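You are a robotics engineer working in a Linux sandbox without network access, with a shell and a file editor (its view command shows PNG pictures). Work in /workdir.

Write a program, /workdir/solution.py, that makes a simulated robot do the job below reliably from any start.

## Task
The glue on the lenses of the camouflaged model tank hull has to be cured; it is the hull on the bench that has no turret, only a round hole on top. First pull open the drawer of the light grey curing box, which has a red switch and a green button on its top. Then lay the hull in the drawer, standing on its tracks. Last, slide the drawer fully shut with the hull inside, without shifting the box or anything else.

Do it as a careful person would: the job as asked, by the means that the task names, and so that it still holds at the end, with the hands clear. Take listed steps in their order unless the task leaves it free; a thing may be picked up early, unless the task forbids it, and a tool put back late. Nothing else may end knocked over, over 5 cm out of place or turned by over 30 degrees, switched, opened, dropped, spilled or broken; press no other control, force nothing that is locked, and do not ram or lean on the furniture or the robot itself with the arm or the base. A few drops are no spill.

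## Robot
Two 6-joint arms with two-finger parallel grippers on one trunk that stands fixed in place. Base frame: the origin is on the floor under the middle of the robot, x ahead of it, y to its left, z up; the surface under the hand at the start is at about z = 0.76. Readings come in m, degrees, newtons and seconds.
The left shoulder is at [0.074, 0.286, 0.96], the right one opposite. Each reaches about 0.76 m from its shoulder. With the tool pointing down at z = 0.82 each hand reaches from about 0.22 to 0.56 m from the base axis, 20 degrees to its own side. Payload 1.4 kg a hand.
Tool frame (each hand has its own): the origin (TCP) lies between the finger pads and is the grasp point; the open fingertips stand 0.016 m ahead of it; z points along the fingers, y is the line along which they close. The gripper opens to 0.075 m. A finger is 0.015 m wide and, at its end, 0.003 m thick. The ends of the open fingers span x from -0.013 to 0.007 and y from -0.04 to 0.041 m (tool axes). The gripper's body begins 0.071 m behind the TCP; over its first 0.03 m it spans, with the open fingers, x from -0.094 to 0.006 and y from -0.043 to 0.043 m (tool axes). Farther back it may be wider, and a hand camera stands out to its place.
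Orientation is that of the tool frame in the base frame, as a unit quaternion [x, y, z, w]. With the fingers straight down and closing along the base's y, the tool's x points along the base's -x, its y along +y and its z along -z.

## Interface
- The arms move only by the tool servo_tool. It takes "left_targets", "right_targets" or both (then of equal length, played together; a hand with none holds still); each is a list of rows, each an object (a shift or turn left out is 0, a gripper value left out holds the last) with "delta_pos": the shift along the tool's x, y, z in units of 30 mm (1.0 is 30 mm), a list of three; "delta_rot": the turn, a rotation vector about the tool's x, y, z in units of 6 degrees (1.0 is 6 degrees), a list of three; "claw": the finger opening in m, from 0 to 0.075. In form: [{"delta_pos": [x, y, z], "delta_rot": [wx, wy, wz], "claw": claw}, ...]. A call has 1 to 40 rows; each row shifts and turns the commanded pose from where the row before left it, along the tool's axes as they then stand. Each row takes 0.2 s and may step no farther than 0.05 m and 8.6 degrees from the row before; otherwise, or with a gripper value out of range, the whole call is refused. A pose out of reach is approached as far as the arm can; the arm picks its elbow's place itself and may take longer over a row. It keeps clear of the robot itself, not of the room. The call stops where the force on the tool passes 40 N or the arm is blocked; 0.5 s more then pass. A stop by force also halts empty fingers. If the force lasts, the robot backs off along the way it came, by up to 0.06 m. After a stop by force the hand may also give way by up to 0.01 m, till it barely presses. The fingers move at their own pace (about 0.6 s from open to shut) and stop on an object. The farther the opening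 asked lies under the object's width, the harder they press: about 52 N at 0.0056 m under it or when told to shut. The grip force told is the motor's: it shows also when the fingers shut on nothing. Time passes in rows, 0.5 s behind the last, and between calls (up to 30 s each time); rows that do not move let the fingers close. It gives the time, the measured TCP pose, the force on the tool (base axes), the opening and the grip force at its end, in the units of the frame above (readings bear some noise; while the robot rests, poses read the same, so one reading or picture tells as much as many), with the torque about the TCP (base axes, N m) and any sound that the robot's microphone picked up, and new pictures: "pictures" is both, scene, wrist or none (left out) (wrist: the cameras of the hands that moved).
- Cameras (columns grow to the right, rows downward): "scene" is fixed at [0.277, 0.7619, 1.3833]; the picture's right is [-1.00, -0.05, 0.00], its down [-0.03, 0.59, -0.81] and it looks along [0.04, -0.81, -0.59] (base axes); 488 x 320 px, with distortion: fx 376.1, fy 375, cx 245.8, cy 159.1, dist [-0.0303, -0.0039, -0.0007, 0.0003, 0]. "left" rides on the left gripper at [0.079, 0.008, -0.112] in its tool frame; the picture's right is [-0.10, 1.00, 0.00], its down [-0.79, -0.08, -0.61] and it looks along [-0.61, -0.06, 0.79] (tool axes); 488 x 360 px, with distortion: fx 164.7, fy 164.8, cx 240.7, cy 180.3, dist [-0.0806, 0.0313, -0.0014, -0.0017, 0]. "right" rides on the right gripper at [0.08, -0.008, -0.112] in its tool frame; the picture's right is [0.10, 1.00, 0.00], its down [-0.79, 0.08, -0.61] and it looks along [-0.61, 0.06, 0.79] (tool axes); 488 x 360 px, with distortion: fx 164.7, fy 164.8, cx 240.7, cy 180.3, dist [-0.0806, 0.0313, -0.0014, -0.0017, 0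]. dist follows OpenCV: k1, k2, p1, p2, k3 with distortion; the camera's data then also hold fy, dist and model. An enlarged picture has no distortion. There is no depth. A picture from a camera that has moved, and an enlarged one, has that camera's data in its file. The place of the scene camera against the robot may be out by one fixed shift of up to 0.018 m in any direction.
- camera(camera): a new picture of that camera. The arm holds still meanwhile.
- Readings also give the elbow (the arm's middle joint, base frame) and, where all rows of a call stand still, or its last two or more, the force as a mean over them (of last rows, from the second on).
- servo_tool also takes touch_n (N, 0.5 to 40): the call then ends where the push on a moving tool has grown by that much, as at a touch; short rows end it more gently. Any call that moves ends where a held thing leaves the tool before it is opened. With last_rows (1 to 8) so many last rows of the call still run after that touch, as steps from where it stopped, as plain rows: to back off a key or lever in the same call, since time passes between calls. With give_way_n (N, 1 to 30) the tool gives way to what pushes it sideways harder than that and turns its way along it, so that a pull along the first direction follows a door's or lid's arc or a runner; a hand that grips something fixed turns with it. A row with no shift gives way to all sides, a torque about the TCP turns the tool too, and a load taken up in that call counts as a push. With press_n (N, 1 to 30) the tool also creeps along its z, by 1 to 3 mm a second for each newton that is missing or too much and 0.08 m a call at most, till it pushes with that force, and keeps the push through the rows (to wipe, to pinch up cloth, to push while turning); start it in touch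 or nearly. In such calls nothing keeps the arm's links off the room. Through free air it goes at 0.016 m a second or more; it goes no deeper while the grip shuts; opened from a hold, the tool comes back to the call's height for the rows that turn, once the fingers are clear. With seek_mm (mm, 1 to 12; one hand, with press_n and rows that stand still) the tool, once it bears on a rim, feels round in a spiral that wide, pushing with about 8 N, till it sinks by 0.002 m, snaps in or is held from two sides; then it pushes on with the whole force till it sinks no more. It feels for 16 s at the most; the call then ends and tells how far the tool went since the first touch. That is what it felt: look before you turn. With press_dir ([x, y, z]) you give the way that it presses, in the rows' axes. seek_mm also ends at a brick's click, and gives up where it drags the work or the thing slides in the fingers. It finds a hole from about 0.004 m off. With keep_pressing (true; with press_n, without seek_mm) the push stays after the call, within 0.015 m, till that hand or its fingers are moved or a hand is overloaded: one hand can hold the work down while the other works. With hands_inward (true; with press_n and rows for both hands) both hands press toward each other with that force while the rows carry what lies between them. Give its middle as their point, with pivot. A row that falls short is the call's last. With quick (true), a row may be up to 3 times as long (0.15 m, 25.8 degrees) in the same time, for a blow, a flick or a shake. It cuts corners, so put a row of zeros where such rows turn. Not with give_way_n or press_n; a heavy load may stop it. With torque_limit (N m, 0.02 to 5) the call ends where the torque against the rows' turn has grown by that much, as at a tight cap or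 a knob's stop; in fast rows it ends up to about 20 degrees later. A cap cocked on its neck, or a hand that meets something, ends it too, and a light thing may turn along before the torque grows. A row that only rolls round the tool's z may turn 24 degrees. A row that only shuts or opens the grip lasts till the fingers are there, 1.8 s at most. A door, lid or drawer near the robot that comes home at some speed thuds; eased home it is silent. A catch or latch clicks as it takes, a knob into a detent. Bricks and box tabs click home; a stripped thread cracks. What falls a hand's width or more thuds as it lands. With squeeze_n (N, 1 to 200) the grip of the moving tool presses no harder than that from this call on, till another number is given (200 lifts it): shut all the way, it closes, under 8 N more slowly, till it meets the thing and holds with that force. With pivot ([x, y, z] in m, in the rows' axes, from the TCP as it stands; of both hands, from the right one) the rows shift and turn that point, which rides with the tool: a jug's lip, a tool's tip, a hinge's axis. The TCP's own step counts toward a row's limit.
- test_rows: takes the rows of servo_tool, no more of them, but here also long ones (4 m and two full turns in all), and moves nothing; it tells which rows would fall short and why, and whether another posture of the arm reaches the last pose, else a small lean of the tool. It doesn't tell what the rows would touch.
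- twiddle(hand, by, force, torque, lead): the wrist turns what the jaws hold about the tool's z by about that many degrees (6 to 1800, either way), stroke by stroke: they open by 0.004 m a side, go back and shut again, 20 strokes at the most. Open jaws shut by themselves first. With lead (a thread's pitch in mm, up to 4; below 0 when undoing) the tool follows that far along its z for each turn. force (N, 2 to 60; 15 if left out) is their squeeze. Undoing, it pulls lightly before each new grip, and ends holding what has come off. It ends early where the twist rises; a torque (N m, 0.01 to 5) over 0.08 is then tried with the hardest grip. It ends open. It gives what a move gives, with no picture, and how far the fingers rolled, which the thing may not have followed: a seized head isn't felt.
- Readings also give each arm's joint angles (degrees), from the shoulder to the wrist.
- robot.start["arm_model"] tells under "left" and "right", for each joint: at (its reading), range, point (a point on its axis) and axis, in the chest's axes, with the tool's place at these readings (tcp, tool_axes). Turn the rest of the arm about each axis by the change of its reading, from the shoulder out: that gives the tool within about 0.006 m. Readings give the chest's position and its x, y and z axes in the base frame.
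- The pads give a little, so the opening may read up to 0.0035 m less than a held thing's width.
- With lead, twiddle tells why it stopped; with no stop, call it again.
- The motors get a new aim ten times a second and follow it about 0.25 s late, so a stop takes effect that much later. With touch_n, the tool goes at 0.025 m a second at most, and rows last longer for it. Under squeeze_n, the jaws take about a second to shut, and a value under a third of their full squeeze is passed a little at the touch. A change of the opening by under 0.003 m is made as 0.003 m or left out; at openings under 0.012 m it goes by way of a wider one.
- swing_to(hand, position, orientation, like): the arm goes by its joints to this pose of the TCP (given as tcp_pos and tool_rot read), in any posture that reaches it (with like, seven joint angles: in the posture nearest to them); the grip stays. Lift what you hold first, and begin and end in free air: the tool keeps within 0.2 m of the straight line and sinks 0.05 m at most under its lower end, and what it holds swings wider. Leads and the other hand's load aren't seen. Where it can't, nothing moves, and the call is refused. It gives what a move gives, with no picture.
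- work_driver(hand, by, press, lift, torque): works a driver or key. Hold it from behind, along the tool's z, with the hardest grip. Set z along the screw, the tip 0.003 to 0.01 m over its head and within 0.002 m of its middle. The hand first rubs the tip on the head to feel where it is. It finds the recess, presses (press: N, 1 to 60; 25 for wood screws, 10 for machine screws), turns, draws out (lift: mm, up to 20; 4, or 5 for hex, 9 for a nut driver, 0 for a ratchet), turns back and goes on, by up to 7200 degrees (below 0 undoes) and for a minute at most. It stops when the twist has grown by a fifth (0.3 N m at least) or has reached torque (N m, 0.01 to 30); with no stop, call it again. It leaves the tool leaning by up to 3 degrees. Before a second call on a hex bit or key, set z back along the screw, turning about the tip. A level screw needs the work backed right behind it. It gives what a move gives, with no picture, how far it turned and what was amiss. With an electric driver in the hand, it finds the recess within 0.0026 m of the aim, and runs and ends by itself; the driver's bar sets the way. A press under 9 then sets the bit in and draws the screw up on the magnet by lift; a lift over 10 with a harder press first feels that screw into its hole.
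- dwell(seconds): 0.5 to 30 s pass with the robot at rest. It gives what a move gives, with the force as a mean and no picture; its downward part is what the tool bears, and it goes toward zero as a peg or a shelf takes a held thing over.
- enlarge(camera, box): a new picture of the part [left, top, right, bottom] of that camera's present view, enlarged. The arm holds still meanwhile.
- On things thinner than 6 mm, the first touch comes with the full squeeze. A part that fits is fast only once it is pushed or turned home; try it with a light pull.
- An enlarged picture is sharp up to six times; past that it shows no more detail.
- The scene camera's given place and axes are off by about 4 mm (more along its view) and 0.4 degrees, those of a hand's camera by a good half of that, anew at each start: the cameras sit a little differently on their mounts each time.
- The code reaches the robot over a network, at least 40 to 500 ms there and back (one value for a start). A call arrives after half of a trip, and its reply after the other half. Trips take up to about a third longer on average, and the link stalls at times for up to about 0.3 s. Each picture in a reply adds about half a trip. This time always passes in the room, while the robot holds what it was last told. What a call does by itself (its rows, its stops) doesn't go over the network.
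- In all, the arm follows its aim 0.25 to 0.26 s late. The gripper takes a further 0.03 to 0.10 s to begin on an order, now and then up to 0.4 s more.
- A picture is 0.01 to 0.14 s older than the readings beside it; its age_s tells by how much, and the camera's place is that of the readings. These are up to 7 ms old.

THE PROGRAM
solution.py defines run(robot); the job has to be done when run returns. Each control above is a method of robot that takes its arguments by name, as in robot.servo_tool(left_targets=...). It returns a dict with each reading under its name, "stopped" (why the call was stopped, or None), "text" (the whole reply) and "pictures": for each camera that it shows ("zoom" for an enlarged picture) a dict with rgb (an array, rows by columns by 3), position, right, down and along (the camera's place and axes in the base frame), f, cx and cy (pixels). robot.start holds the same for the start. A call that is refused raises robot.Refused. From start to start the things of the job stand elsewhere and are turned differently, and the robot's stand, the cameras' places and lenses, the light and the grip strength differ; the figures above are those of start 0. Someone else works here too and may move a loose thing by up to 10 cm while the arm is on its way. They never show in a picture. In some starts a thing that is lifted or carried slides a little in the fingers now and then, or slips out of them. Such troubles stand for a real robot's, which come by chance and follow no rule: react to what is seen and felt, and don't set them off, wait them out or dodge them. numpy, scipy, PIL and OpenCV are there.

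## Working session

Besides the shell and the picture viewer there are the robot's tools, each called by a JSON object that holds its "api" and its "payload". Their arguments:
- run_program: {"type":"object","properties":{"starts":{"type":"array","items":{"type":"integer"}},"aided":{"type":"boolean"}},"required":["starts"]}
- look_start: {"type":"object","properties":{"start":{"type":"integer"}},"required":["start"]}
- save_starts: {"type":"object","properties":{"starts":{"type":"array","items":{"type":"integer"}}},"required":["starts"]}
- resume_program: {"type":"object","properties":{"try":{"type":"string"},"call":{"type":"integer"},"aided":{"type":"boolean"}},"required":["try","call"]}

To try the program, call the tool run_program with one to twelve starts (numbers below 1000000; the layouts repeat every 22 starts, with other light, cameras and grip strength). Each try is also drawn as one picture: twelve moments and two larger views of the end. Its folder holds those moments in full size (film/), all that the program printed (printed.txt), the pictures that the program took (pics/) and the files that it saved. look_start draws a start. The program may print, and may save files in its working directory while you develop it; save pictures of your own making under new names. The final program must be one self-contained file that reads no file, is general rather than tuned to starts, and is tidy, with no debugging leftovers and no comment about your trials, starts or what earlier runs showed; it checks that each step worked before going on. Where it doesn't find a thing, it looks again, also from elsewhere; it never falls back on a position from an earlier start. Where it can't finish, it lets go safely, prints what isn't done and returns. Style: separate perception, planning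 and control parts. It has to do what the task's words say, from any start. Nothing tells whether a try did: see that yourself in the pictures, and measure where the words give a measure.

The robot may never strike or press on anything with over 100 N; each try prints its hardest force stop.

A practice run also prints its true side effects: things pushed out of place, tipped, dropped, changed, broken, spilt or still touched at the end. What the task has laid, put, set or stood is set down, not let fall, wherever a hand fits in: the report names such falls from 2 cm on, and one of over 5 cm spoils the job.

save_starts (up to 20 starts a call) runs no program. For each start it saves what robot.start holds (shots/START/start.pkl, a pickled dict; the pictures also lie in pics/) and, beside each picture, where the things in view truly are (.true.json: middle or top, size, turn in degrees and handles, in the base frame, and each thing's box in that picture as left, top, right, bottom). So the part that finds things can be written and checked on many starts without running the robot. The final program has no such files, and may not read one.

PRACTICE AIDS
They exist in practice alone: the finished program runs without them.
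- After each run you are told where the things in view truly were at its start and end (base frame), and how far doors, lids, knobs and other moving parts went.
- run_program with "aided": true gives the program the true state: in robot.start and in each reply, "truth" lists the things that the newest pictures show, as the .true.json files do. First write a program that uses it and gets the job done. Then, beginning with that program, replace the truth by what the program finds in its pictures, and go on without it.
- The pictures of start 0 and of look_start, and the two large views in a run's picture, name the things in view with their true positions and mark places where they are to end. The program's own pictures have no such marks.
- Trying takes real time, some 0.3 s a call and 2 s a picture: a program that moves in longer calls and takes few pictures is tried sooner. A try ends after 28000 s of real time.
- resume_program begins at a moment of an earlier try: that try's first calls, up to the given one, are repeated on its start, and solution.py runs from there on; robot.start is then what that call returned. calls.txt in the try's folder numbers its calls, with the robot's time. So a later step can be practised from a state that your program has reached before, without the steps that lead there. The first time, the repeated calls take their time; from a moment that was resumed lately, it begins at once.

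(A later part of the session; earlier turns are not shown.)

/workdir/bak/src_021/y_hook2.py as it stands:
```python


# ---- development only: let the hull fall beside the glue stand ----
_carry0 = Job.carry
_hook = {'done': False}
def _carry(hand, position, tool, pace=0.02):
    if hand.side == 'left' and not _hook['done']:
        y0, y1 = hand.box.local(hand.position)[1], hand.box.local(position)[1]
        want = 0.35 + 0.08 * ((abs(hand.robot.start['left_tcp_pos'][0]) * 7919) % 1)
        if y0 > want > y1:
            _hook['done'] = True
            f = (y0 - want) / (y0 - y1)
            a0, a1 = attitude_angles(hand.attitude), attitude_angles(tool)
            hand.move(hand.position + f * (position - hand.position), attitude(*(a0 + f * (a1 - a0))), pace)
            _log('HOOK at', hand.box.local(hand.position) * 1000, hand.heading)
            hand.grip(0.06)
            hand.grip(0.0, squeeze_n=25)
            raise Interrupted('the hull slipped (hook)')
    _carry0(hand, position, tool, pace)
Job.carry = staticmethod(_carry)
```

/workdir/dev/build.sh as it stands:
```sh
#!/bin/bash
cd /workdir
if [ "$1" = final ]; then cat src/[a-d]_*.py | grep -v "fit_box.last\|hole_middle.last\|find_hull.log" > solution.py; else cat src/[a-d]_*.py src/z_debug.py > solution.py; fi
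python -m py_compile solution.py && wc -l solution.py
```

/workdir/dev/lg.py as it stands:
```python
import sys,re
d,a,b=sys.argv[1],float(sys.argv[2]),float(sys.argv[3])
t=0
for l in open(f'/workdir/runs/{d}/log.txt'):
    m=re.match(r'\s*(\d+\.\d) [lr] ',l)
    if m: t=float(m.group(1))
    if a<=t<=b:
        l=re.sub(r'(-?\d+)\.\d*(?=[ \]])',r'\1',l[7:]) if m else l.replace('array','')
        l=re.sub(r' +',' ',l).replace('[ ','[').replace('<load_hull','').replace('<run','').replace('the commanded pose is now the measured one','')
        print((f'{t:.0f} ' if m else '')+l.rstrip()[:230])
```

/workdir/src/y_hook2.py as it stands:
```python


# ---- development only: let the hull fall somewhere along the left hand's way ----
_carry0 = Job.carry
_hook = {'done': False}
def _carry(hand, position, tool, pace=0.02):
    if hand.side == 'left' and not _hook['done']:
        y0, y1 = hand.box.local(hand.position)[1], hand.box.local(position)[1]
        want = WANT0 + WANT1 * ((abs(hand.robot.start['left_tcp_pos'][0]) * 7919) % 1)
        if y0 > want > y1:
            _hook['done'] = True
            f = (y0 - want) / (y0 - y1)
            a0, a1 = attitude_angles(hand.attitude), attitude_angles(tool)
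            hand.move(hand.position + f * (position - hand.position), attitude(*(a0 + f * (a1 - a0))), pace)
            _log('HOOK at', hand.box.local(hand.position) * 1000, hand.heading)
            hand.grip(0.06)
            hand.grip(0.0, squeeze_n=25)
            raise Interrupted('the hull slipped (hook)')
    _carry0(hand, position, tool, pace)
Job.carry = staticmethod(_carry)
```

{"api": "run_program", "payload": {"starts": [1029,1038,1031,1041,1028,1030,1032,1037]}}

```text
start 1029: the program ran to its end; ended at 225 s after 176 calls; force stops 0; side effects: none; picture: runs/025_start1029/film.png
truly, at the start (base frame, m): curing box drawer middle [0.649, -0.28, 0.782], slid to 0.0 (shut 0.0, open 0.15); model tank hull middle [0.46, 0.332, 0.771], turned 19.0 degrees; black tweezers leaf middle [0.372, 0.02, 0.764], turned to -0.0 degrees (shut 0.0, open 2.0); black tweezers middle [0.377, 0.028, 0.764], turned 82.0 degrees; taped glue stand middle [0.477, 0.111, 0.779], turned -97.0 degrees; holographic foil sheet middle [0.495, 0.009, 0.76], its own corners [[0.432, 0.035, 0.76], [0.449, -0.042, 0.765], [0.558, -0.018, 0.76], [0.541, 0.06, 0.76]], 100% lying open; small parts tin middle [0.53, 0.084, 0.769], turned -90.0 degrees; curing box cord middle [0.517, -0.474, 0.775]; curing box start button middle [0.645, -0.34, 0.867], slid to -0.0 (shut 0.0, open 0.004); used foil sheet middle [0.51, -0.062, 0.76], its own corners [[0.459, -0.043, 0.76], [0.473, -0.101, 0.76], [0.56, -0.081, 0.76], [0.547, -0.022, 0.76]], 100% lying open; curing box middle [0.7, -0.28, 0.812], turned -90.0 degrees; foil offcut middle [0.608, 0.151, 0.76], its own corners [[0.58, 0.191, 0.76], [0.589, 0.107, 0.76], [0.633, 0.111, 0.76], [0.635, 0.197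, 0.76]], 100% lying open; fume fan cord middle [0.615, -0.507, 0.779]; outlet box switch middle [0.4, -0.645, 0.801], turned to -8.0 degrees (shut 8.0, open -8.0); curing box plug middle [0.485, -0.645, 0.812], turned 180.0 degrees
truly, at the end (base frame, m): curing box drawer middle [0.649, -0.28, 0.782], slid to 0.0 (shut 0.0, open 0.15); model tank hull middle [0.668, -0.28, 0.783], turned 1.0 degrees; curing box cord middle [0.517, -0.474, 0.775]; nearly empty bag of model parts middle [0.475, 0.504, 0.765]; curing box start button middle [0.645, -0.34, 0.867], slid to -0.0 (shut 0.0, open 0.004); taped glue stand middle [0.477, 0.111, 0.779], turned -97.0 degrees; outlet box switch middle [0.4, -0.645, 0.801], turned to -8.0 degrees (shut 8.0, open -8.0); show case hood middle [0.47, 0.62, 0.794], turned -93.0 degrees; model road wheel middle [0.366, -0.068, 0.762], turned 50.0 degrees; model road wheel middle [0.38, -0.066, 0.762], turned 22.0 degrees; curing box plug middle [0.485, -0.645, 0.812], turned 180.0 degrees; foil snippet middle [0.566, 0.158, 0.76], its own corners [[0.558, 0.167, 0.76], [0.556, 0.151, 0.76], [0.574, 0.149, 0.76], [0.576, 0.165, 0.76]], 100% lying open; show case middle [0.47, 0.62, 0.766], turned -93.0 degrees; fume fan cord middle [0.615, -0.507, 0.779]; dusting brush middle [0.612, 0.495, 0.765], turned -86.0 degrees; small parts tin middle [0.53, 0.084, 0.769], turned -90.0 degrees
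truly, parts that move: curing box drawer slides from 0 (shut) to 150 (open) mm: 0 at the start, 0 to 145 on the way, 0 at the end; black tweezers leaf turns from 0 (shut) to 2 (open) degrees: -0 at the start, -0 to -0 on the way, -0 at the end; curing box start button slides from 0 (shut) to 4 (open) mm: -0 at the start, -0 to -0 on the way, -0 at the end; outlet box switch turns from 8 (shut) to -8 (open) degrees: -8 at the start, -8 to -8 on the way, -8 at the end; curing box power switch turns from 8 (shut) to -8 (open) degrees: 8 at the start, 8 to 8 on the way, 8 at the end; fume fan switch turns from 8 (shut) to -8 (open) degrees: 8 at the start, 8 to 8 on the way, 8 at the end; fan rotor turns from 0 (shut) to 360 (open) degrees: 0 at the start, 0 to 0 on the way, 0 at the end; top bench pedestal drawer slides from 0 (shut) to 455 (open) mm: 0 at the start, 0 to 0 on the way, 0 at the end
Moving the hull: the left hand stopped: stopped in row 4 (left hand): the held thing left the tool; the commanded pose is now the measured one.
Moving the hull: the left hand stopped: stopped in row 4 (left hand): the held thing left the tool; the commanded pose is now the measured one.
Done: the hull stands in the shut drawer.

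start 1038: the program ran to its end; ended at 164 s after 116 calls; force stops 0; side effects: none; picture: runs/025_start1038/film.png
truly, at the start (base frame, m): curing box drawer middle [0.649, -0.28, 0.782], slid to 0.0 (shut 0.0, open 0.15); model tank hull middle [0.405, 0.294, 0.771], turned 174.0 degrees; black tweezers leaf middle [0.372, 0.021, 0.764], turned to -0.0 degrees (shut 0.0, open 2.0); black tweezers middle [0.377, 0.028, 0.764], turned 82.0 degrees; taped glue stand middle [0.477, 0.111, 0.779], turned -97.0 degrees; holographic foil sheet middle [0.495, 0.009, 0.76], its own corners [[0.432, 0.036, 0.76], [0.449, -0.042, 0.765], [0.558, -0.018, 0.76], [0.541, 0.06, 0.76]], 100% lying open; small parts tin middle [0.53, 0.084, 0.769], turned -90.0 degrees; used foil sheet middle [0.51, -0.062, 0.76], its own corners [[0.459, -0.043, 0.76], [0.473, -0.101, 0.76], [0.56, -0.081, 0.76], [0.547, -0.022, 0.76]], 100% lying open; foil snippet middle [0.565, 0.138, 0.76], its own corners [[0.555, 0.142, 0.76], [0.557, 0.13, 0.76], [0.575, 0.134, 0.76], [0.573, 0.146, 0.76]], 100% lying open; foil snippet middle [0.566, 0.158, 0.76], its own corners [[0.558, 0.167, 0.76], [0.556, 0.151, 0.76], [0.574, 0.149, 0.76], [0.576, 0.165, 0.76]], 100% lying open; foil offcut middle [0.608, 0.152, 0.76], its own corners [[0.58, 0.191, 0.76], [0.589, 0.107, 0.76], [0.633, 0.111, 0.76], [0.635, 0.197, 0.76]], 100% lying open; curing box power switch middle [0.645, -0.215, 0.866], turned to 8.0 degrees (shut 8.0, open -8.0); curing box start button middle [0.645, -0.34, 0.867], slid to -0.0 (shut 0.0, open 0.004); curing box cord middle [0.517, -0.473, 0.775]; magnifying glass middle [0.71, 0.125, 0.769], turned -78.0 degrees; curing box middle [0.7, -0.28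, 0.812], turned -90.0 degrees
truly, at the end (base frame, m): curing box drawer middle [0.649, -0.28, 0.782], slid to 0.0 (shut 0.0, open 0.15); model tank hull middle [0.676, -0.284, 0.783], turned -1.0 degrees; curing box cord middle [0.517, -0.473, 0.775]; nearly empty bag of model parts middle [0.475, 0.504, 0.765]; curing box start button middle [0.645, -0.34, 0.867], slid to -0.0 (shut 0.0, open 0.004); taped glue stand middle [0.477, 0.111, 0.779], turned -97.0 degrees; outlet box switch middle [0.4, -0.645, 0.801], turned to -8.0 degrees (shut 8.0, open -8.0); curing box power switch middle [0.645, -0.215, 0.866], turned to 8.0 degrees (shut 8.0, open -8.0); show case hood middle [0.47, 0.62, 0.794], turned -93.0 degrees; model road wheel middle [0.366, -0.068, 0.762], turned 50.0 degrees; model road wheel middle [0.38, -0.066, 0.762], turned 22.0 degrees; curing box plug middle [0.485, -0.645, 0.812], turned 180.0 degrees; foil snippet middle [0.566, 0.158, 0.76], its own corners [[0.558, 0.167, 0.76], [0.556, 0.151, 0.76], [0.574, 0.149, 0.76], [0.576, 0.165, 0.76]], 100% lying open; show case middle [0.47, 0.62, 0.766], turned -93.0 degrees; fume fan cord middle [0.615, -0.507, 0.779]; dusting brush middle [0.612, 0.495, 0.765], turned -86.0 degrees
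truly, parts that move: curing box drawer slides from 0 (shut) to 150 (open) mm: 0 at the start, 0 to 144.6 on the way, 0 at the end; black tweezers leaf turns from 0 (shut) to 2 (open) degrees: -0 at the start, -0 to -0 on the way, -0 at the end; curing box power switch turns from 8 (shut) to -8 (open) degrees: 8 at the start, 8 to 8 on the way, 8 at the end; curing box start button slides from 0 (shut) to 4 (open) mm: -0 at the start, -0 to -0 on the way, -0 at the end; fume fan switch turns from 8 (shut) to -8 (open) degrees: 8 at the start, 8 to 8 on the way, 8 at the end; fan rotor turns from 0 (shut) to 360 (open) degrees: 0 at the start, 0 to 0 on the way, 0 at the end; top bench pedestal drawer slides from 0 (shut) to 455 (open) mm: 0 at the start, 0 to 0 on the way, 0 at the end; outlet box switch turns from 8 (shut) to -8 (open) degrees: -8 at the start, -8 to -8 on the way, -8 at the end
Done: the hull stands in the shut drawer.

start 1031: the program ran to its end; ended at 162 s after 119 calls; force stops 0; side effects: none; picture: runs/025_start1031/film.png
truly, at the start (base frame, m): curing box drawer middle [0.649, -0.23, 0.782], slid to 0.0 (shut 0.0, open 0.15); model tank hull middle [0.498, 0.321, 0.771], turned -73.0 degrees; black tweezers leaf middle [0.372, 0.07, 0.764], turned to -0.0 degrees (shut 0.0, open 2.0); black tweezers middle [0.377, 0.078, 0.764], turned 82.0 degrees; model road wheel middle [0.366, -0.018, 0.762], turned 50.0 degrees; model road wheel middle [0.38, -0.016, 0.762], turned 22.0 degrees; taped glue stand middle [0.477, 0.161, 0.779], turned -97.0 degrees; curing box cord middle [0.517, -0.424, 0.775]; holographic foil sheet middle [0.495, 0.059, 0.76], its own corners [[0.432, 0.085, 0.76], [0.449, 0.008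, 0.765], [0.558, 0.032, 0.76], [0.541, 0.11, 0.76]], 100% lying open; small parts tin middle [0.53, 0.134, 0.769], turned -90.0 degrees; curing box start button middle [0.645, -0.29, 0.867], slid to -0.0 (shut 0.0, open 0.004); used foil sheet middle [0.51, -0.012, 0.76], its own corners [[0.459, 0.007, 0.76], [0.473, -0.051, 0.76], [0.56, -0.031, 0.76], [0.547, 0.028, 0.76]], 100% lying open; curing box power switch middle [0.645, -0.165, 0.866], turned to 8.0 degrees (shut 8.0, open -8.0); foil snippet middle [0.565, 0.188, 0.76], its own corners [[0.555, 0.192, 0.76], [0.557, 0.18, 0.76], [0.575, 0.184, 0.76], [0.573, 0.196, 0.76]], 100% lying open; foil snippet middle [0.566, 0.208, 0.76], its own corners [[0.558, 0.217, 0.76], [0.556, 0.201, 0.76], [0.574, 0.199, 0.76], [0.576, 0.215, 0.76]], 100% lying open; outlet box switch middle [0.4, -0.595, 0.801], turned to -8.0 degrees (shut 8.0, open -8.0)
truly, at the end (base frame, m): curing box drawer middle [0.649, -0.23, 0.782], slid to 0.0 (shut 0.0, open 0.15); model tank hull middle [0.675, -0.233, 0.783], turned -180.0 degrees; curing box cord middle [0.517, -0.424, 0.775]; glue needle middle [0.479, 0.159, 0.795], turned -90.0 degrees; outlet box switch middle [0.4, -0.595, 0.801], turned to -8.0 degrees (shut 8.0, open -8.0); taped glue stand middle [0.477, 0.161, 0.779], turned -97.0 degrees; curing box plug middle [0.485, -0.595, 0.812], turned 180.0 degrees; curing box start button middle [0.645, -0.29, 0.867], slid to -0.0 (shut 0.0, open 0.004); nearly empty bag of model parts middle [0.475, 0.554, 0.765]; model stowage box middle [0.555, 0.23, 0.761], turned 20.0 degrees; model road wheel middle [0.526, 0.172, 0.762], turned -69.0 degrees; foil snippet middle [0.566, 0.208, 0.76], its own corners [[0.558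, 0.217, 0.76], [0.556, 0.201, 0.76], [0.574, 0.199, 0.76], [0.576, 0.215, 0.76]], 100% lying open; black tweezers leaf middle [0.372, 0.07, 0.764], turned to -0.0 degrees (shut 0.0, open 2.0); fume fan cord middle [0.615, -0.457, 0.779]; black tweezers middle [0.377, 0.078, 0.764], turned 82.0 degrees; foil snippet middle [0.565, 0.188, 0.76], its own corners [[0.555, 0.192, 0.76], [0.557, 0.18, 0.76], [0.575, 0.184, 0.76], [0.573, 0.196, 0.76]], 100% lying open
truly, parts that move: curing box drawer slides from 0 (shut) to 150 (open) mm: 0 at the start, 0 to 144.4 on the way, 0 at the end; black tweezers leaf turns from 0 (shut) to 2 (open) degrees: -0 at the start, -0 to -0 on the way, -0 at the end; curing box start button slides from 0 (shut) to 4 (open) mm: -0 at the start, -0 to -0 on the way, -0 at the end; curing box power switch turns from 8 (shut) to -8 (open) degrees: 8 at the start, 8 to 8 on the way, 8 at the end; outlet box switch turns from 8 (shut) to -8 (open) degrees: -8 at the start, -8 to -8 on the way, -8 at the end; fume fan switch turns from 8 (shut) to -8 (open) degrees: 8 at the start, 8 to 8 on the way, 8 at the end; fan rotor turns from 0 (shut) to 360 (open) degrees: 0 at the start, 0 to 0 on the way, 0 at the end; top bench pedestal drawer slides from 0 (shut) to 455 (open) mm: 0 at the start, 0 to 0 on the way, 0 at the end
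Done: the hull stands in the shut drawer.

start 1041: the program ran to its end; ended at 181 s after 121 calls; force stops 0; side effects: none; picture: runs/025_start1041/film.png
truly, at the start (base frame, m): curing box drawer middle [0.649, -0.23, 0.782], slid to 0.0 (shut 0.0, open 0.15); model tank hull middle [0.502, 0.272, 0.771], turned 15.0 degrees; black tweezers leaf middle [0.372, 0.07, 0.764], turned to -0.0 degrees (shut 0.0, open 2.0); black tweezers middle [0.377, 0.078, 0.764], turned 82.0 degrees; outlet box switch middle [0.4, -0.595, 0.801], turned to -8.0 degrees (shut 8.0, open -8.0); taped glue stand middle [0.477, 0.161, 0.779], turned -97.0 degrees; holographic foil sheet middle [0.495, 0.059, 0.76], its own corners [[0.432, 0.085, 0.76], [0.449, 0.008, 0.765], [0.558, 0.032, 0.76], [0.541, 0.11, 0.76]], 100% lying open; curing box plug middle [0.485, -0.595, 0.812], turned 180.0 degrees; used foil sheet middle [0.51, -0.012, 0.76], its own corners [[0.459, 0.007, 0.76], [0.473, -0.051, 0.76], [0.56, -0.031, 0.76], [0.547, 0.028, 0.76]], 100% lying open; small parts tin middle [0.53, 0.134, 0.769], turned -90.0 degrees; curing box cord middle [0.517, -0.424, 0.775]; foil snippet middle [0.565, 0.188, 0.76], its own corners [[0.555, 0.192, 0.76], [0.557, 0.18, 0.76], [0.575, 0.184, 0.76], [0.573, 0.196, 0.76]], 100% lying open; foil snippet middle [0.566, 0.208, 0.76], its own corners [[0.558, 0.217, 0.76], [0.556, 0.201, 0.76], [0.574, 0.199, 0.76], [0.576, 0.215, 0.76]], 100% lying open; fume fan plug middle [0.59, -0.595, 0.812], turned 180.0 degrees; foil offcut middle [0.608, 0.201, 0.76], its own corners [[0.58, 0.241, 0.76], [0.589, 0.157, 0.76], [0.633, 0.161, 0.76], [0.635, 0.247, 0.76]], 100% lying open; fume fan cord middle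 [0.615, -0.457, 0.779]
truly, at the end (base frame, m): curing box drawer middle [0.649, -0.23, 0.782], slid to 0.0 (shut 0.0, open 0.15); model tank hull middle [0.67, -0.232, 0.783], turned 1.0 degrees; curing box cord middle [0.517, -0.424, 0.775]; outlet box switch middle [0.4, -0.595, 0.801], turned to -8.0 degrees (shut 8.0, open -8.0); taped glue stand middle [0.477, 0.161, 0.779], turned -97.0 degrees; curing box plug middle [0.485, -0.595, 0.812], turned 180.0 degrees; nearly empty bag of model parts middle [0.475, 0.554, 0.765]; curing box start button middle [0.645, -0.29, 0.867], slid to -0.0 (shut 0.0, open 0.004); foil snippet middle [0.566, 0.208, 0.76], its own corners [[0.558, 0.217, 0.76], [0.556, 0.201, 0.76], [0.574, 0.199, 0.76], [0.576, 0.215, 0.76]], 100% lying open; black tweezers leaf middle [0.372, 0.07, 0.764], turned to -0.0 degrees (shut 0.0, open 2.0); fume fan cord middle [0.615, -0.457, 0.779]; black tweezers middle [0.377, 0.078, 0.764], turned 82.0 degrees; foil snippet middle [0.565, 0.188, 0.76], its own corners [[0.555, 0.192, 0.76], [0.557, 0.18, 0.76], [0.575, 0.184, 0.76], [0.573, 0.196, 0.76]], 100% lying open; small parts tin middle [0.53, 0.134, 0.769], turned -90.0 degrees; curing box power switch middle [0.645, -0.165, 0.866], turned to 8.0 degrees (shut 8.0, open -8.0); foil offcut middle [0.608, 0.201, 0.76], its own corners [[0.58, 0.241, 0.76], [0.589, 0.157, 0.76], [0.633, 0.161, 0.76], [0.635, 0.247, 0.76]], 100% lying open
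truly, parts that move: curing box drawer slides from 0 (shut) to 150 (open) mm: 0 at the start, 0 to 142.6 on the way, 0 at the end; black tweezers leaf turns from 0 (shut) to 2 (open) degrees: -0 at the start, -0 to -0 on the way, -0 at the end; outlet box switch turns from 8 (shut) to -8 (open) degrees: -8 at the start, -8 to -8 on the way, -8 at the end; curing box start button slides from 0 (shut) to 4 (open) mm: -0 at the start, -0 to -0 on the way, -0 at the end; curing box power switch turns from 8 (shut) to -8 (open) degrees: 8 at the start, 8 to 8 on the way, 8 at the end; fume fan switch turns from 8 (shut) to -8 (open) degrees: 8 at the start, 8 to 8 on the way, 8 at the end; fan rotor turns from 0 (shut) to 360 (open) degrees: 0 at the start, 0 to 0 on the way, 0 at the end; top bench pedestal drawer slides from 0 (shut) to 455 (open) mm: 0 at the start, 0 to 0 on the way, 0 at the end
Done: the hull stands in the shut drawer.

start 1028: the program ran to its end; ended at 167 s after 117 calls; force stops 0; side effects: none; picture: runs/025_start1028/film.png
truly, at the start (base frame, m): curing box drawer middle [0.549, -0.23, 0.782], slid to 0.0 (shut 0.0, open 0.15); model tank hull middle [0.331, 0.358, 0.771], turned 93.0 degrees; black tweezers middle [0.277, 0.078, 0.764], turned 82.0 degrees; black tweezers leaf middle [0.272, 0.07, 0.764], turned to -0.0 degrees (shut 0.0, open 2.0); model road wheel middle [0.28, -0.016, 0.762], turned 22.0 degrees; model road wheel middle [0.266, -0.018, 0.762], turned 50.0 degrees; outlet box switch middle [0.3, -0.595, 0.801], turned to -8.0 degrees (shut 8.0, open -8.0); holographic foil sheet middle [0.395, 0.059, 0.76], its own corners [[0.332, 0.085, 0.76], [0.349, 0.008, 0.765], [0.458, 0.032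, 0.76], [0.441, 0.11, 0.76]], 100% lying open; used foil sheet middle [0.41, -0.012, 0.76], its own corners [[0.359, 0.007, 0.76], [0.373, -0.051, 0.76], [0.46, -0.031, 0.76], [0.447, 0.028, 0.76]], 100% lying open; taped glue stand middle [0.377, 0.161, 0.779], turned -97.0 degrees; curing box plug middle [0.385, -0.595, 0.812], turned 180.0 degrees; small parts tin middle [0.43, 0.134, 0.769], turned -90.0 degrees; curing box cord middle [0.417, -0.424, 0.775]; foil snippet middle [0.465, 0.188, 0.76], its own corners [[0.455, 0.192, 0.76], [0.457, 0.18, 0.76], [0.475, 0.184, 0.76], [0.473, 0.196, 0.76]], 100% lying open; foil snippet middle [0.466, 0.208, 0.76], its own corners [[0.458, 0.217, 0.76], [0.456, 0.201, 0.76], [0.474, 0.199, 0.76], [0.476, 0.215, 0.76]], 100% lying open; fume fan plug middle [0.49, -0.595, 0.812], turned 180.0 degrees
truly, at the end (base frame, m): curing box drawer middle [0.549, -0.23, 0.782], slid to 0.0 (shut 0.0, open 0.15); model tank hull middle [0.572, -0.23, 0.783], turned 2.0 degrees; curing box cord middle [0.417, -0.424, 0.775]; curing box start button middle [0.545, -0.29, 0.867], slid to -0.0 (shut 0.0, open 0.004); glue needle middle [0.379, 0.159, 0.795], turned -90.0 degrees; taped glue stand middle [0.377, 0.161, 0.779], turned -97.0 degrees; fume fan cord middle [0.515, -0.457, 0.779]; foil snippet middle [0.466, 0.208, 0.76], its own corners [[0.458, 0.217, 0.76], [0.456, 0.201, 0.76], [0.474, 0.199, 0.76], [0.476, 0.215, 0.76]], 100% lying open; curing box power switch middle [0.545, -0.165, 0.866], turned to 8.0 degrees (shut 8.0, open -8.0); model road wheel middle [0.426, 0.172, 0.762], turned -69.0 degrees; curing box plug middle [0.385, -0.595, 0.812], turned 180.0 degrees; foil snippet middle [0.465, 0.188,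 0.76], its own corners [[0.455, 0.192, 0.76], [0.457, 0.18, 0.76], [0.475, 0.184, 0.76], [0.473, 0.196, 0.76]], 100% lying open; nearly empty bag of model parts middle [0.375, 0.554, 0.765]; outlet box switch middle [0.3, -0.595, 0.801], turned to -8.0 degrees (shut 8.0, open -8.0); foil offcut middle [0.508, 0.201, 0.76], its own corners [[0.48, 0.241, 0.76], [0.489, 0.157, 0.76], [0.533, 0.161, 0.76], [0.535, 0.247, 0.76]], 100% lying open; model road wheel middle [0.446, 0.142, 0.766], turned 87.0 degrees
truly, parts that move: curing box drawer slides from 0 (shut) to 150 (open) mm: 0 at the start, 0 to 143.7 on the way, 0 at the end; black tweezers leaf turns from 0 (shut) to 2 (open) degrees: -0 at the start, -0 to -0 on the way, -0 at the end; outlet box switch turns from 8 (shut) to -8 (open) degrees: -8 at the start, -8 to -8 on the way, -8 at the end; curing box start button slides from 0 (shut) to 4 (open) mm: -0 at the start, -0 to -0 on the way, -0 at the end; curing box power switch turns from 8 (shut) to -8 (open) degrees: 8 at the start, 8 to 8 on the way, 8 at the end; fan rotor turns from 0 (shut) to 360 (open) degrees: 0 at the start, 0 to 0 on the way, 0 at the end; fume fan switch turns from 8 (shut) to -8 (open) degrees: 8 at the start, 8 to 8 on the way, 8 at the end
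Done: the hull stands in the shut drawer.

start 1030: the program ran to its end; ended at 182 s after 127 calls; force stops 0; side effects: none; picture: runs/025_start1030/film.png
truly, at the start (base frame, m): curing box drawer middle [0.599, -0.18, 0.782], slid to 0.0 (shut 0.0, open 0.15); model tank hull middle [0.535, 0.393, 0.771], turned 46.0 degrees; outlet box switch middle [0.35, -0.545, 0.801], turned to -8.0 degrees (shut 8.0, open -8.0); curing box plug middle [0.435, -0.545, 0.812], turned 180.0 degrees; black tweezers leaf middle [0.322, 0.12, 0.764], turned to -0.0 degrees (shut 0.0, open 2.0); black tweezers middle [0.327, 0.128, 0.764], turned 82.0 degrees; fume fan plug middle [0.54, -0.545, 0.812], turned 180.0 degrees; clear backing film middle [0.388, 0.054, 0.76], its own corners [[0.371, 0.076, 0.76], [0.384, 0.027, 0.76], [0.405, 0.033, 0.76], [0.393, 0.081, 0.76]], 100% lying open; curing box cord middle [0.467, -0.374, 0.775]; holographic foil sheet middle [0.445, 0.109, 0.76], its own corners [[0.382, 0.135, 0.76], [0.399, 0.058, 0.765], [0.508, 0.082, 0.76], [0.491, 0.16, 0.76]], 100% lying open; taped glue stand middle [0.427, 0.211, 0.779], turned -97.0 degrees; used foil sheet middle [0.46, 0.038, 0.76], its own corners [[0.409, 0.057, 0.76], [0.423, -0.001, 0.76], [0.51, 0.019, 0.76], [0.497, 0.078, 0.76]], 100% lying open; fume fan cord middle [0.565, -0.407, 0.779]; small parts tin middle [0.48, 0.184, 0.769], turned -90.0 degrees; fume fan switch middle [0.7, -0.43, 0.936], turned to 8.0 degrees (shut 8.0, open -8.0); fan rotor middle [0.698, -0.43, 0.855], turned to 0.0 degrees (shut 0.0, open 360.0)
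truly, at the end (base frame, m): curing box drawer middle [0.599, -0.18, 0.782], slid to 0.0 (shut 0.0, open 0.15); model tank hull middle [0.622, -0.184, 0.783], turned 0.0 degrees; glue needle middle [0.429, 0.209, 0.795], turned -90.0 degrees; curing box cord middle [0.467, -0.374, 0.775]; outlet box switch middle [0.35, -0.545, 0.801], turned to -8.0 degrees (shut 8.0, open -8.0); taped glue stand middle [0.427, 0.211, 0.779], turned -97.0 degrees; curing box plug middle [0.435, -0.545, 0.812], turned 180.0 degrees; rolled tape scrap middle [0.462, 0.216, 0.762], turned 7.0 degrees; model road wheel middle [0.477, 0.222, 0.762], turned -69.0 degrees; foil snippet middle [0.516, 0.258, 0.76], its own corners [[0.508, 0.267, 0.76], [0.506, 0.251, 0.76], [0.524, 0.249, 0.76], [0.526, 0.265, 0.76]], 100% lying open; foil snippet middle [0.515, 0.238, 0.76], its own corners [[0.505, 0.242, 0.76], [0.507, 0.23, 0.76], [0.525, 0.234, 0.76], [0.523, 0.246, 0.76]], 100% lying open; small parts tin middle [0.48, 0.184, 0.769], turned -90.0 degrees; fume fan cord middle [0.565, -0.407, 0.779]; black tweezers leaf middle [0.322, 0.12, 0.764], turned to -0.0 degrees (shut 0.0, open 2.0); black tweezers middle [0.327, 0.128, 0.764], turned 82.0 degrees; fume fan plug middle [0.54, -0.545, 0.812], turned 180.0 degrees
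truly, parts that move: curing box drawer slides from 0 (shut) to 150 (open) mm: 0 at the start, 0 to 143.8 on the way, 0 at the end; outlet box switch turns from 8 (shut) to -8 (open) degrees: -8 at the start, -8 to -8 on the way, -8 at the end; black tweezers leaf turns from 0 (shut) to 2 (open) degrees: -0 at the start, -0 to -0 on the way, -0 at the end; fume fan switch turns from 8 (shut) to -8 (open) degrees: 8 at the start, 8 to 8 on the way, 8 at the end; fan rotor turns from 0 (shut) to 360 (open) degrees: 0 at the start, 0 to 0 on the way, 0 at the end; curing box start button slides from 0 (shut) to 4 (open) mm: -0 at the start, -0 to -0 on the way, -0 at the end; curing box power switch turns from 8 (shut) to -8 (open) degrees: 8 at the start, 8 to 8 on the way, 8 at the end; top bench pedestal drawer slides from 0 (shut) to 455 (open) mm: 0 at the start, 0 to 0 on the way, 0 at the end
Done: the hull stands in the shut drawer.

start 1032: the program ran to its end; ended at 177 s after 121 calls; force stops 0; side effects: none; picture: runs/025_start1032/film.png
truly, at the start (base frame, m): curing box drawer middle [0.549, -0.18, 0.782], slid to 0.0 (shut 0.0, open 0.15); model tank hull middle [0.463, 0.381, 0.771], turned -128.0 degrees; black tweezers middle [0.277, 0.128, 0.764], turned 82.0 degrees; black tweezers leaf middle [0.272, 0.12, 0.764], turned to -0.0 degrees (shut 0.0, open 2.0); model road wheel middle [0.28, 0.034, 0.762], turned 22.0 degrees; holographic foil sheet middle [0.395, 0.109, 0.76], its own corners [[0.332, 0.135, 0.76], [0.349, 0.058, 0.765], [0.458, 0.082, 0.76], [0.441, 0.16, 0.76]], 100% lying open; model road wheel middle [0.266, 0.032, 0.762], turned 50.0 degrees; used foil sheet middle [0.41, 0.038, 0.76],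 its own corners [[0.359, 0.057, 0.76], [0.373, -0.001, 0.76], [0.46, 0.019, 0.76], [0.447, 0.078, 0.76]], 100% lying open; outlet box switch middle [0.3, -0.545, 0.801], turned to -8.0 degrees (shut 8.0, open -8.0); taped glue stand middle [0.377, 0.211, 0.779], turned -97.0 degrees; small parts tin middle [0.43, 0.184, 0.769], turned -90.0 degrees; curing box plug middle [0.385, -0.545, 0.812], turned 180.0 degrees; foil snippet middle [0.465, 0.238, 0.76], its own corners [[0.455, 0.242, 0.76], [0.457, 0.23, 0.76], [0.475, 0.234, 0.76], [0.473, 0.246, 0.76]], 100% lying open; foil snippet middle [0.466, 0.258, 0.76], its own corners [[0.458, 0.267, 0.76], [0.456, 0.251, 0.76], [0.474, 0.249, 0.76], [0.476, 0.265, 0.76]], 100% lying open; curing box cord middle [0.417, -0.374, 0.775]; fume fan plug middle [0.49, -0.545, 0.812], turned 180.0 degrees
truly, at the end (base frame, m): curing box drawer middle [0.549, -0.18, 0.782], slid to 0.0 (shut 0.0, open 0.15); model tank hull middle [0.57, -0.18, 0.783], turned -180.0 degrees; curing box cord middle [0.417, -0.374, 0.775]; glue needle middle [0.379, 0.209, 0.795], turned -90.0 degrees; curing box start button middle [0.545, -0.24, 0.867], slid to -0.0 (shut 0.0, open 0.004); curing box plug middle [0.385, -0.545, 0.812], turned 180.0 degrees; taped glue stand middle [0.377, 0.211, 0.779], turned -97.0 degrees; outlet box switch middle [0.3, -0.545, 0.801], turned to -8.0 degrees (shut 8.0, open -8.0); fume fan cord middle [0.515, -0.407, 0.779]; rolled tape scrap middle [0.412, 0.216, 0.762], turned 7.0 degrees; model road wheel middle [0.427, 0.222, 0.762], turned -69.0 degrees; foil snippet middle [0.466, 0.258, 0.76], its own corners [[0.458, 0.267, 0.76], [0.456, 0.251, 0.76], [0.474, 0.249, 0.76], [0.476, 0.265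, 0.76]], 100% lying open; foil snippet middle [0.465, 0.238, 0.76], its own corners [[0.455, 0.242, 0.76], [0.457, 0.23, 0.76], [0.475, 0.234, 0.76], [0.473, 0.246, 0.76]], 100% lying open; small parts tin middle [0.43, 0.184, 0.769], turned -90.0 degrees; model road wheel middle [0.446, 0.192, 0.766], turned 87.0 degrees; fume fan plug middle [0.49, -0.545, 0.812], turned 180.0 degrees
truly, parts that move: curing box drawer slides from 0 (shut) to 150 (open) mm: 0 at the start, 0 to 144.2 on the way, 0 at the end; black tweezers leaf turns from 0 (shut) to 2 (open) degrees: -0 at the start, -0 to -0 on the way, -0 at the end; outlet box switch turns from 8 (shut) to -8 (open) degrees: -8 at the start, -8 to -8 on the way, -8 at the end; curing box start button slides from 0 (shut) to 4 (open) mm: -0 at the start, -0 to -0 on the way, -0 at the end; curing box power switch turns from 8 (shut) to -8 (open) degrees: 8 at the start, 8 to 8 on the way, 8 at the end; fume fan switch turns from 8 (shut) to -8 (open) degrees: 8 at the start, 8 to 8 on the way, 8 at the end; fan rotor turns from 0 (shut) to 360 (open) degrees: 0 at the start, 0 to 0 on the way, 0 at the end
Done: the hull stands in the shut drawer.

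start 1037: the program ran to its end; ended at 212 s after 115 calls; force stops 0; side effects: none; picture: runs/025_start1037/film.png
truly, at the start (base frame, m): curing box drawer middle [0.549, -0.18, 0.782], slid to 0.0 (shut 0.0, open 0.15); model tank hull middle [0.463, 0.355, 0.771], turned 2.0 degrees; black tweezers middle [0.277, 0.128, 0.764], turned 82.0 degrees; black tweezers leaf middle [0.272, 0.12, 0.764], turned to -0.0 degrees (shut 0.0, open 2.0); holographic foil sheet middle [0.395, 0.109, 0.76], its own corners [[0.332, 0.135, 0.76], [0.349, 0.058, 0.765], [0.458, 0.082, 0.76], [0.441, 0.16, 0.76]], 100% lying open; model road wheel middle [0.28, 0.034, 0.762], turned 22.0 degrees; model road wheel middle [0.266, 0.032, 0.762], turned 50.0 degrees; taped glue stand middle [0.377, 0.211, 0.779], turned -97.0 degrees; used foil sheet middle [0.41, 0.038, 0.76], its own corners [[0.359, 0.057, 0.76], [0.373, -0.001, 0.76], [0.46, 0.019, 0.76], [0.447, 0.078, 0.76]], 100% lying open; small parts tin middle [0.43, 0.184, 0.769], turned -90.0 degrees; curing box start button middle [0.545, -0.24, 0.867], slid to -0.0 (shut 0.0, open 0.004); curing box power switch middle [0.545, -0.115, 0.866], turned to 8.0 degrees (shut 8.0, open -8.0); curing box cord middle [0.417, -0.374, 0.775]; foil snippet middle [0.465, 0.238, 0.76], its own corners [[0.455, 0.242, 0.76], [0.457, 0.23, 0.76], [0.475, 0.234, 0.76], [0.473, 0.246, 0.76]], 100% lying open; foil snippet middle [0.466, 0.258, 0.76], its own corners [[0.458, 0.267, 0.76], [0.456, 0.251, 0.76], [0.474, 0.249, 0.76], [0.476, 0.265, 0.76]], 100% lying open; curing box middle [0.6, -0.18, 0.812], turned -90.0 degrees
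truly, at the end (base frame, m): curing box drawer middle [0.549, -0.18, 0.782], slid to 0.0 (shut 0.0, open 0.15); model tank hull middle [0.57, -0.178, 0.783], turned -180.0 degrees; curing box cord middle [0.417, -0.374, 0.775]; taped glue stand middle [0.377, 0.211, 0.779], turned -97.0 degrees; curing box start button middle [0.545, -0.24, 0.867], slid to -0.0 (shut 0.0, open 0.004); curing box plug middle [0.385, -0.545, 0.812], turned 180.0 degrees; model stowage box middle [0.455, 0.28, 0.761], turned 20.0 degrees; outlet box switch middle [0.3, -0.545, 0.801], turned to -8.0 degrees (shut 8.0, open -8.0); fume fan cord middle [0.515, -0.407, 0.779]; foil snippet middle [0.466, 0.258, 0.76], its own corners [[0.458, 0.267, 0.76], [0.456, 0.251, 0.76], [0.474, 0.249, 0.76], [0.476, 0.265, 0.76]], 100% lying open; foil snippet middle [0.465, 0.238, 0.76], its own corners [[0.455, 0.242, 0.76], [0.457, 0.23, 0.76], [0.475, 0.234, 0.76], [0.473, 0.246, 0.76]], 100% lying open; small parts tin middle [0.43, 0.184, 0.769], turned -90.0 degrees; fume fan plug middle [0.49, -0.545, 0.812], turned 180.0 degrees; foil offcut middle [0.508, 0.251, 0.76], its own corners [[0.48, 0.291, 0.76], [0.489, 0.207, 0.76], [0.533, 0.211, 0.76], [0.535, 0.297, 0.76]], 100% lying open; black tweezers middle [0.277, 0.128, 0.764], turned 82.0 degrees; black tweezers leaf middle [0.272, 0.12, 0.764], turned to -0.0 degrees (shut 0.0, open 2.0)
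truly, parts that move: curing box drawer slides from 0 (shut) to 150 (open) mm: 0 at the start, 0 to 143.7 on the way, 0 at the end; black tweezers leaf turns from 0 (shut) to 2 (open) degrees: -0 at the start, -0 to -0 on the way, -0 at the end; curing box start button slides from 0 (shut) to 4 (open) mm: -0 at the start, -0 to -0 on the way, -0 at the end; curing box power switch turns from 8 (shut) to -8 (open) degrees: 8 at the start, 8 to 8 on the way, 8 at the end; fume fan switch turns from 8 (shut) to -8 (open) degrees: 8 at the start, 8 to 8 on the way, 8 at the end; outlet box switch turns from 8 (shut) to -8 (open) degrees: -8 at the start, -8 to -8 on the way, -8 at the end
Done: the hull stands in the shut drawer.
```

```bash
cd /workdir && grep -h barest_route runs/025_*/log.txt; python dev/lg.py runs/025_start1029 55 170 | grep -v "shift<\|settle<" | cut -c1-190 | head -110
```

```text
    barest_route [[337, 356, 2], [517, 183, -69], [517, 32, -85], [307, -77, -105]] lift 0.045
    barest_route [[397, 283, -54], [434, 38, -90], [434, -37, -97], [424, -94, -109]] lift 0.075
    barest_route [[535, 395, -45], [588, 170, -69], [588, 129, -73], [378, -15, -106]] lift 0.045
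    barest_route [[482, 320, 12], [588, 231, -7], [588, 88, -22], [428, -36, -105]] lift 0.075
    barest_route [[455, 382, -38], [524, 168, -71], [524, 129, -75], [314, -8, -111]] lift 0.045
    barest_route [[455, 356, 90], [522, 204, -67], [522, 108, -78], [312, -26, -112]] lift 0.075
    barest_route [[400, 294, 84], [608, 187, -12], [608, 59, -24], [408, -132, -111]] lift 0.075
    barest_route [[503, 269, -75], [586, 235, -7], [586, 80, -23], [416, -74, -105]] lift 0.075Traceback (most recent call last):
  File "/workdir/dev/lg.py", line 4, in <module>
    for l in open(f'/workdir/runs/{d}/log.txt'):
             ~~~~^^^^^^^^^^^^^^^^^^^^^^^^^^^^^^
FileNotFoundError: [Errno 2] No such file or directory: '/workdir/runs/runs/025_start1029/log.txt'
```

View /workdir/runs/025_start1029/film.png

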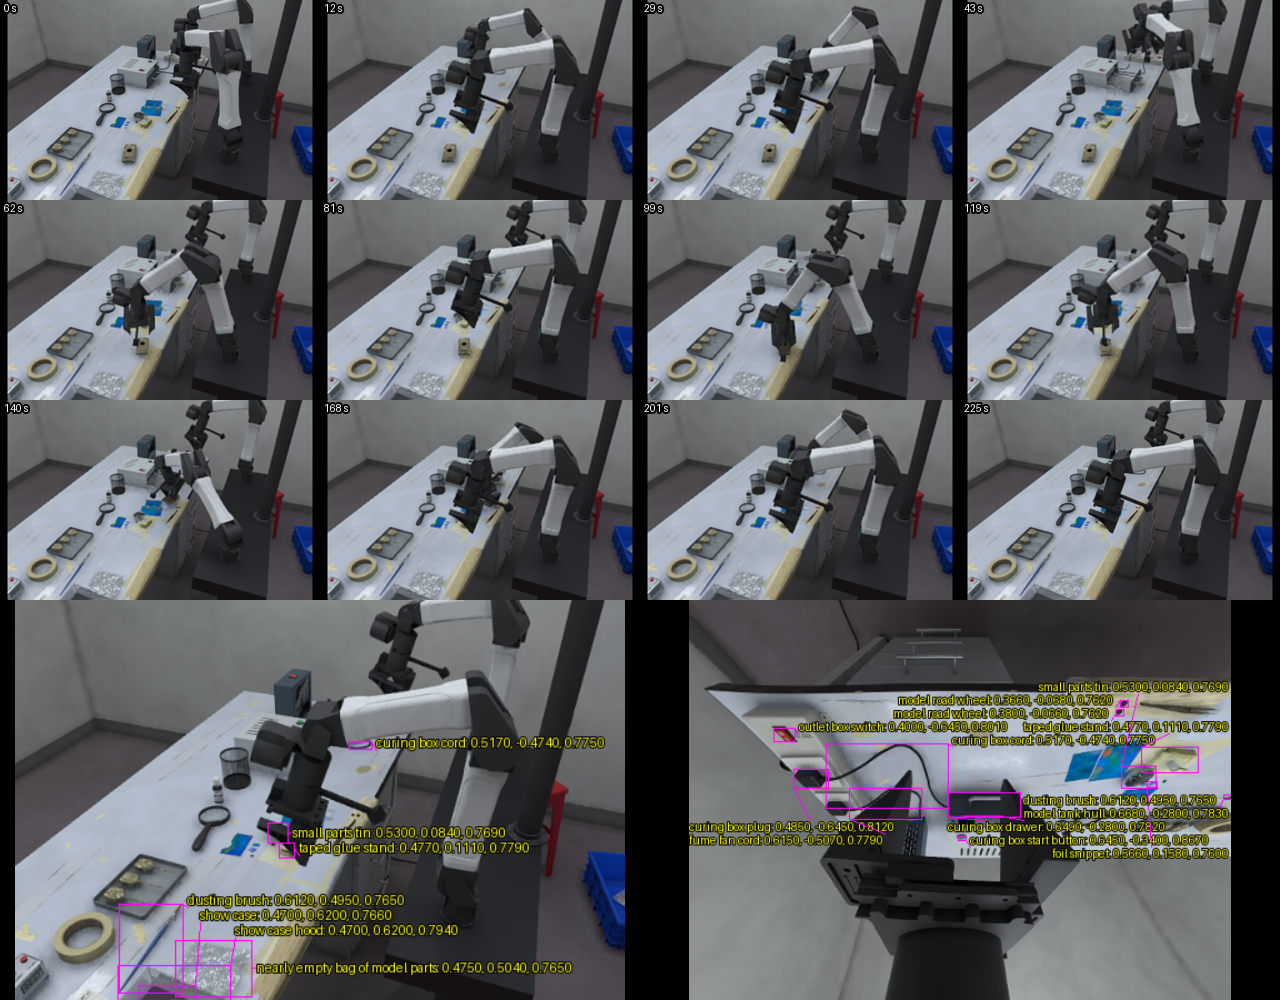

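```bash
cd /workdir && python dev/lg.py 025_start1029 58 150 | grep -v "shift<\|settle<" | cut -c1-170 | head -90
```

```text
 find_hull v11 (([427.3, 282. , 781. ]), 114, 0) 1.3/0.62
 find_hull v11 (([427.3, 282. , 781. ]), 114, 0) 1.2/0.62
61 l [456 338 852] err [-1 -0 0 ] att [-71 26 -0] F [2 -0 -1] gap 75 hover_over<pick<stage
 grasp ((0, 0, 0), 26, 0.075, 0) of 280
62 l [430 283 854 ] err [2 1 1] att [-66 26 0] F [7 2 -0] gap 75 hover_over<pick<stage
 find_hull v12 (([423.3, 280.5, 781. ]), 114, 0) 2.3/0.72
 find_hull v12 (([423.3, 280.3, 781. ]), 114, 0) 2.3/0.72
 grasp ((0, 0, 0), 26, 0.075, 0) of 1
69 l [423 279 774] err [-0 -0 1] att [-66 26 -0] F [0 0 4] gap 75 touch_down<pick<stage
 find_hull v13 (([422.3, 282.9, 781. ]), 117, 0) 1.9/0.66 0.9/-
 find_hull v13 (([422.3, 282.8, 781. ]), 117, 0) 1.9/0.66 1.1/-
 grip 0.0 -> 49.7 21.2 [422.1 278.4 774.7]
74 l [417 278 810 ] err [-4 0 -9] att [-65 25 -1] F [-2 0 0] gap 20 carry<pick<stage stopped in row 4 (left hand): the held thing left the tool;  ['stopped in row 4 (left
 grip 0.018 -> 17.9 0.0 [417.5 279.1 810.1]
79 l [415 279 885] err [-2 0 -4] att [-65 25 -1] F [-0 0 -1] gap 17 rise<release<let_go
82 l [335 347 978] err [0 -1 -1] att [9 15 -0] F [0 -0 -2] gap 17 fly<rest<make_way_for<view_from
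83 r [399 -274 1037] err [-5 -1 -5] att [-3 33 -0] F [-1 -0 -2] gap 75 fly<view_from<study_box<locate_box
 find_box v14 [698.4 -297.6 760.5] head -3.2 travel 0.0
 fit_box v14 [707. -297.9 755.8] head -3.9 travel 150.9 tilt [0.2 -0. ] score 141 panel 0.97
86 r [344 -346 986] err [8 2 6] att [-10 17 0] F [-2 0 -1] gap 75 fly<rest<make_way_for<view_from
87 l [433 286 922] err [-1 3 6] att [-1 18 0 ] F [-3 0 -0] gap 17 fly<view_from<study_hull<locate_hull
 grip 0.075 -> 75.0 0.0 [434.7 285.6 921.9]
 find_hull v15 (([415.1, 279.7, 781. ]), 116, 0) 1.6/0.74
 find_hull v15 (([415. , 279.7, 781. ]), 116, 0) 1.6/0.74
 grasp ((0, 0, 0), 26, 0.075, 0) of 280
 grasp ((0, 0, 0), 26, 0.075, 0) of 280
92 l [420 279 855] err [5 -0 2] att [-64 25 1] F [0 0 1] gap 75 hover_over<pick<stage
 find_hull v16 (([414.4, 281.7, 781. ]), 117, 0) 2.3/0.72
 find_hull v16 (([414.5, 281.7, 781. ]), 117, 0) 2.3/0.72 0.9/-
 grasp ((0, 0, 0), 26, 0.075, 0) of 1
96 l [415 281 775 ] err [1 0 2] att [-63 26 -0] F [-4 0 5] gap 75 touch_down<pick<stage
 find_hull v17 (([413.7, 283.1, 781. ]), 121, 0) 2.0/0.66
 find_hull v17 (([413.6, 283. , 781. ]), 121, 0) 2.0/0.66 1.1/-
 grip 0.0 -> 49.4 25.5 [414.4 282. 774.8]
101 l [410 282 813] err [-4 0 -6] att [-62 25 -1] F [1 0 -3] gap 25 carry<pick<stage stopped in row 4 (left hand): the held thing left the tool;  ['stopped in row 4 (left
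 grip 0.018 -> 17.9 0.1 [410.1 282.7 813.1]
106 l [408 282 884 ] err [-1 -0 -6 ] att [-62 25 -1] F [-0 1 -2] gap 17 rise<release<let_go
108 l [335 347 980] err [0 -1 0] att [9 15 -0] F [0 -0 -0] gap 17 fly<rest<make_way_for<view_from
110 r [400 -275 1035] err [-4 -2 -7] att [-3 34 -0] F [-1 -2 -3] gap 75 fly<view_from<study_box<locate_box
 find_box v18 [697.5 -297.5 760.5] head -3.3 travel 0.0
 fit_box v18 [706.4 -298.3 755.6] head -3.8 travel 150.4 tilt [-0.1 0.1] score 142 panel 0.97
113 r [342 -345 988 ] err [6 3 8 ] att [-10 17 -0] F [-1 0 0] gap 75 fly<rest<make_way_for<view_from
114 l [424 289 920 ] err [-3 3 4] att [-1 18 0] F [-6 -0 -1] gap 17 fly<view_from<study_hull<locate_hull
 grip 0.075 -> 75.0 0.1 [424.5 289.9 920.1]
 find_hull v19 (([406.9, 281.7, 781. ]), 120, 0) 1.6/0.73
 find_hull v19 (([406.6, 281.9, 781. ]), 120, 0) 1.6/0.73
 grasp ((0, 0, 0), 26, 0.075, 0) of 280
 grasp ((0, 0, 0), 26, 0.075, 0) of 280
119 l [416 280 858] err [9 -1 6 ] att [-60 26 1] F [-3 -0 1] gap 75 hover_over<pick<stage
 find_hull v20 (([406. , 282.9, 781. ]), 125, 0) 2.4/0.70
 find_hull v20 (([406.1, 282.8, 781. ]), 125, 0) 2.3/0.70
 grasp ((0, 0, 0), 26, 0.075, 0) of 1
125 l [405 282 774] err [-0 -0 1] att [-54 26 -0] F [0 0 3] gap 75 touch_down<pick<stage
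 find_hull v21 (([404.7, 285.1, 781. ]), 126, 0) 2.1/0.64
 find_hull v21 (([404.5, 285.3, 781. ]), 126, 0) 2.0/0.64
 grip 0.0 -> 49.5 25.6 [404.6 281.9 774.6]
130 l [397 282 810] err [-7 0 -9] att [-54 24 -1] F [0 0 -4] gap 49 carry<pick<stage
 find_hull v22 (([406.9, 270.6, 810.2]), 126, 0) 2.0/0.67
 barest_route [[397, 283, -54], [434, 38, -90], [434, -37, -97], [424, -94, -109]] lift 0.075
132 l [398 282 852] err [1 -0 -0] att [-54 25 0] F [4 1 -1] gap 49 carry<stage
135 l [436 42 861 ] err [2 4 8] att [-89 25 1] F [-7 2 -1] gap 49 carry<stage
137 l [434 -37 854] err [0 -0 1] att [-97 26 0] F [-6 5 -1] gap 49 carry<stage
138 l [424 -94 853] err [0 -0 0] att [-110 27 2] F [-8 7 -1] gap 49 carry<stage
142 l [424 -97 782] err [1 -3 10 ] att [-109 26 0] F [-1 0 5] gap 49 touch_down<set_down<stage
 grip 0.075 -> 75.0 0.0 [424.1 -96.5 783.5]
147 l [422 -94 876] err [-1 1 -13] att [-112 28 4] F [6 -6 -0] gap 75 rise<release<set_down<stage
```

```bash
cd /workdir && cp -r src bak/src_025 && dev/build.sh && cat src/y_hook2.py >> solution.py && echo "WANT0, WANT1 = 0.25, 0.22" >> solution.py && python -m py_compile solution.py
```

```text
1403 solution.py
```

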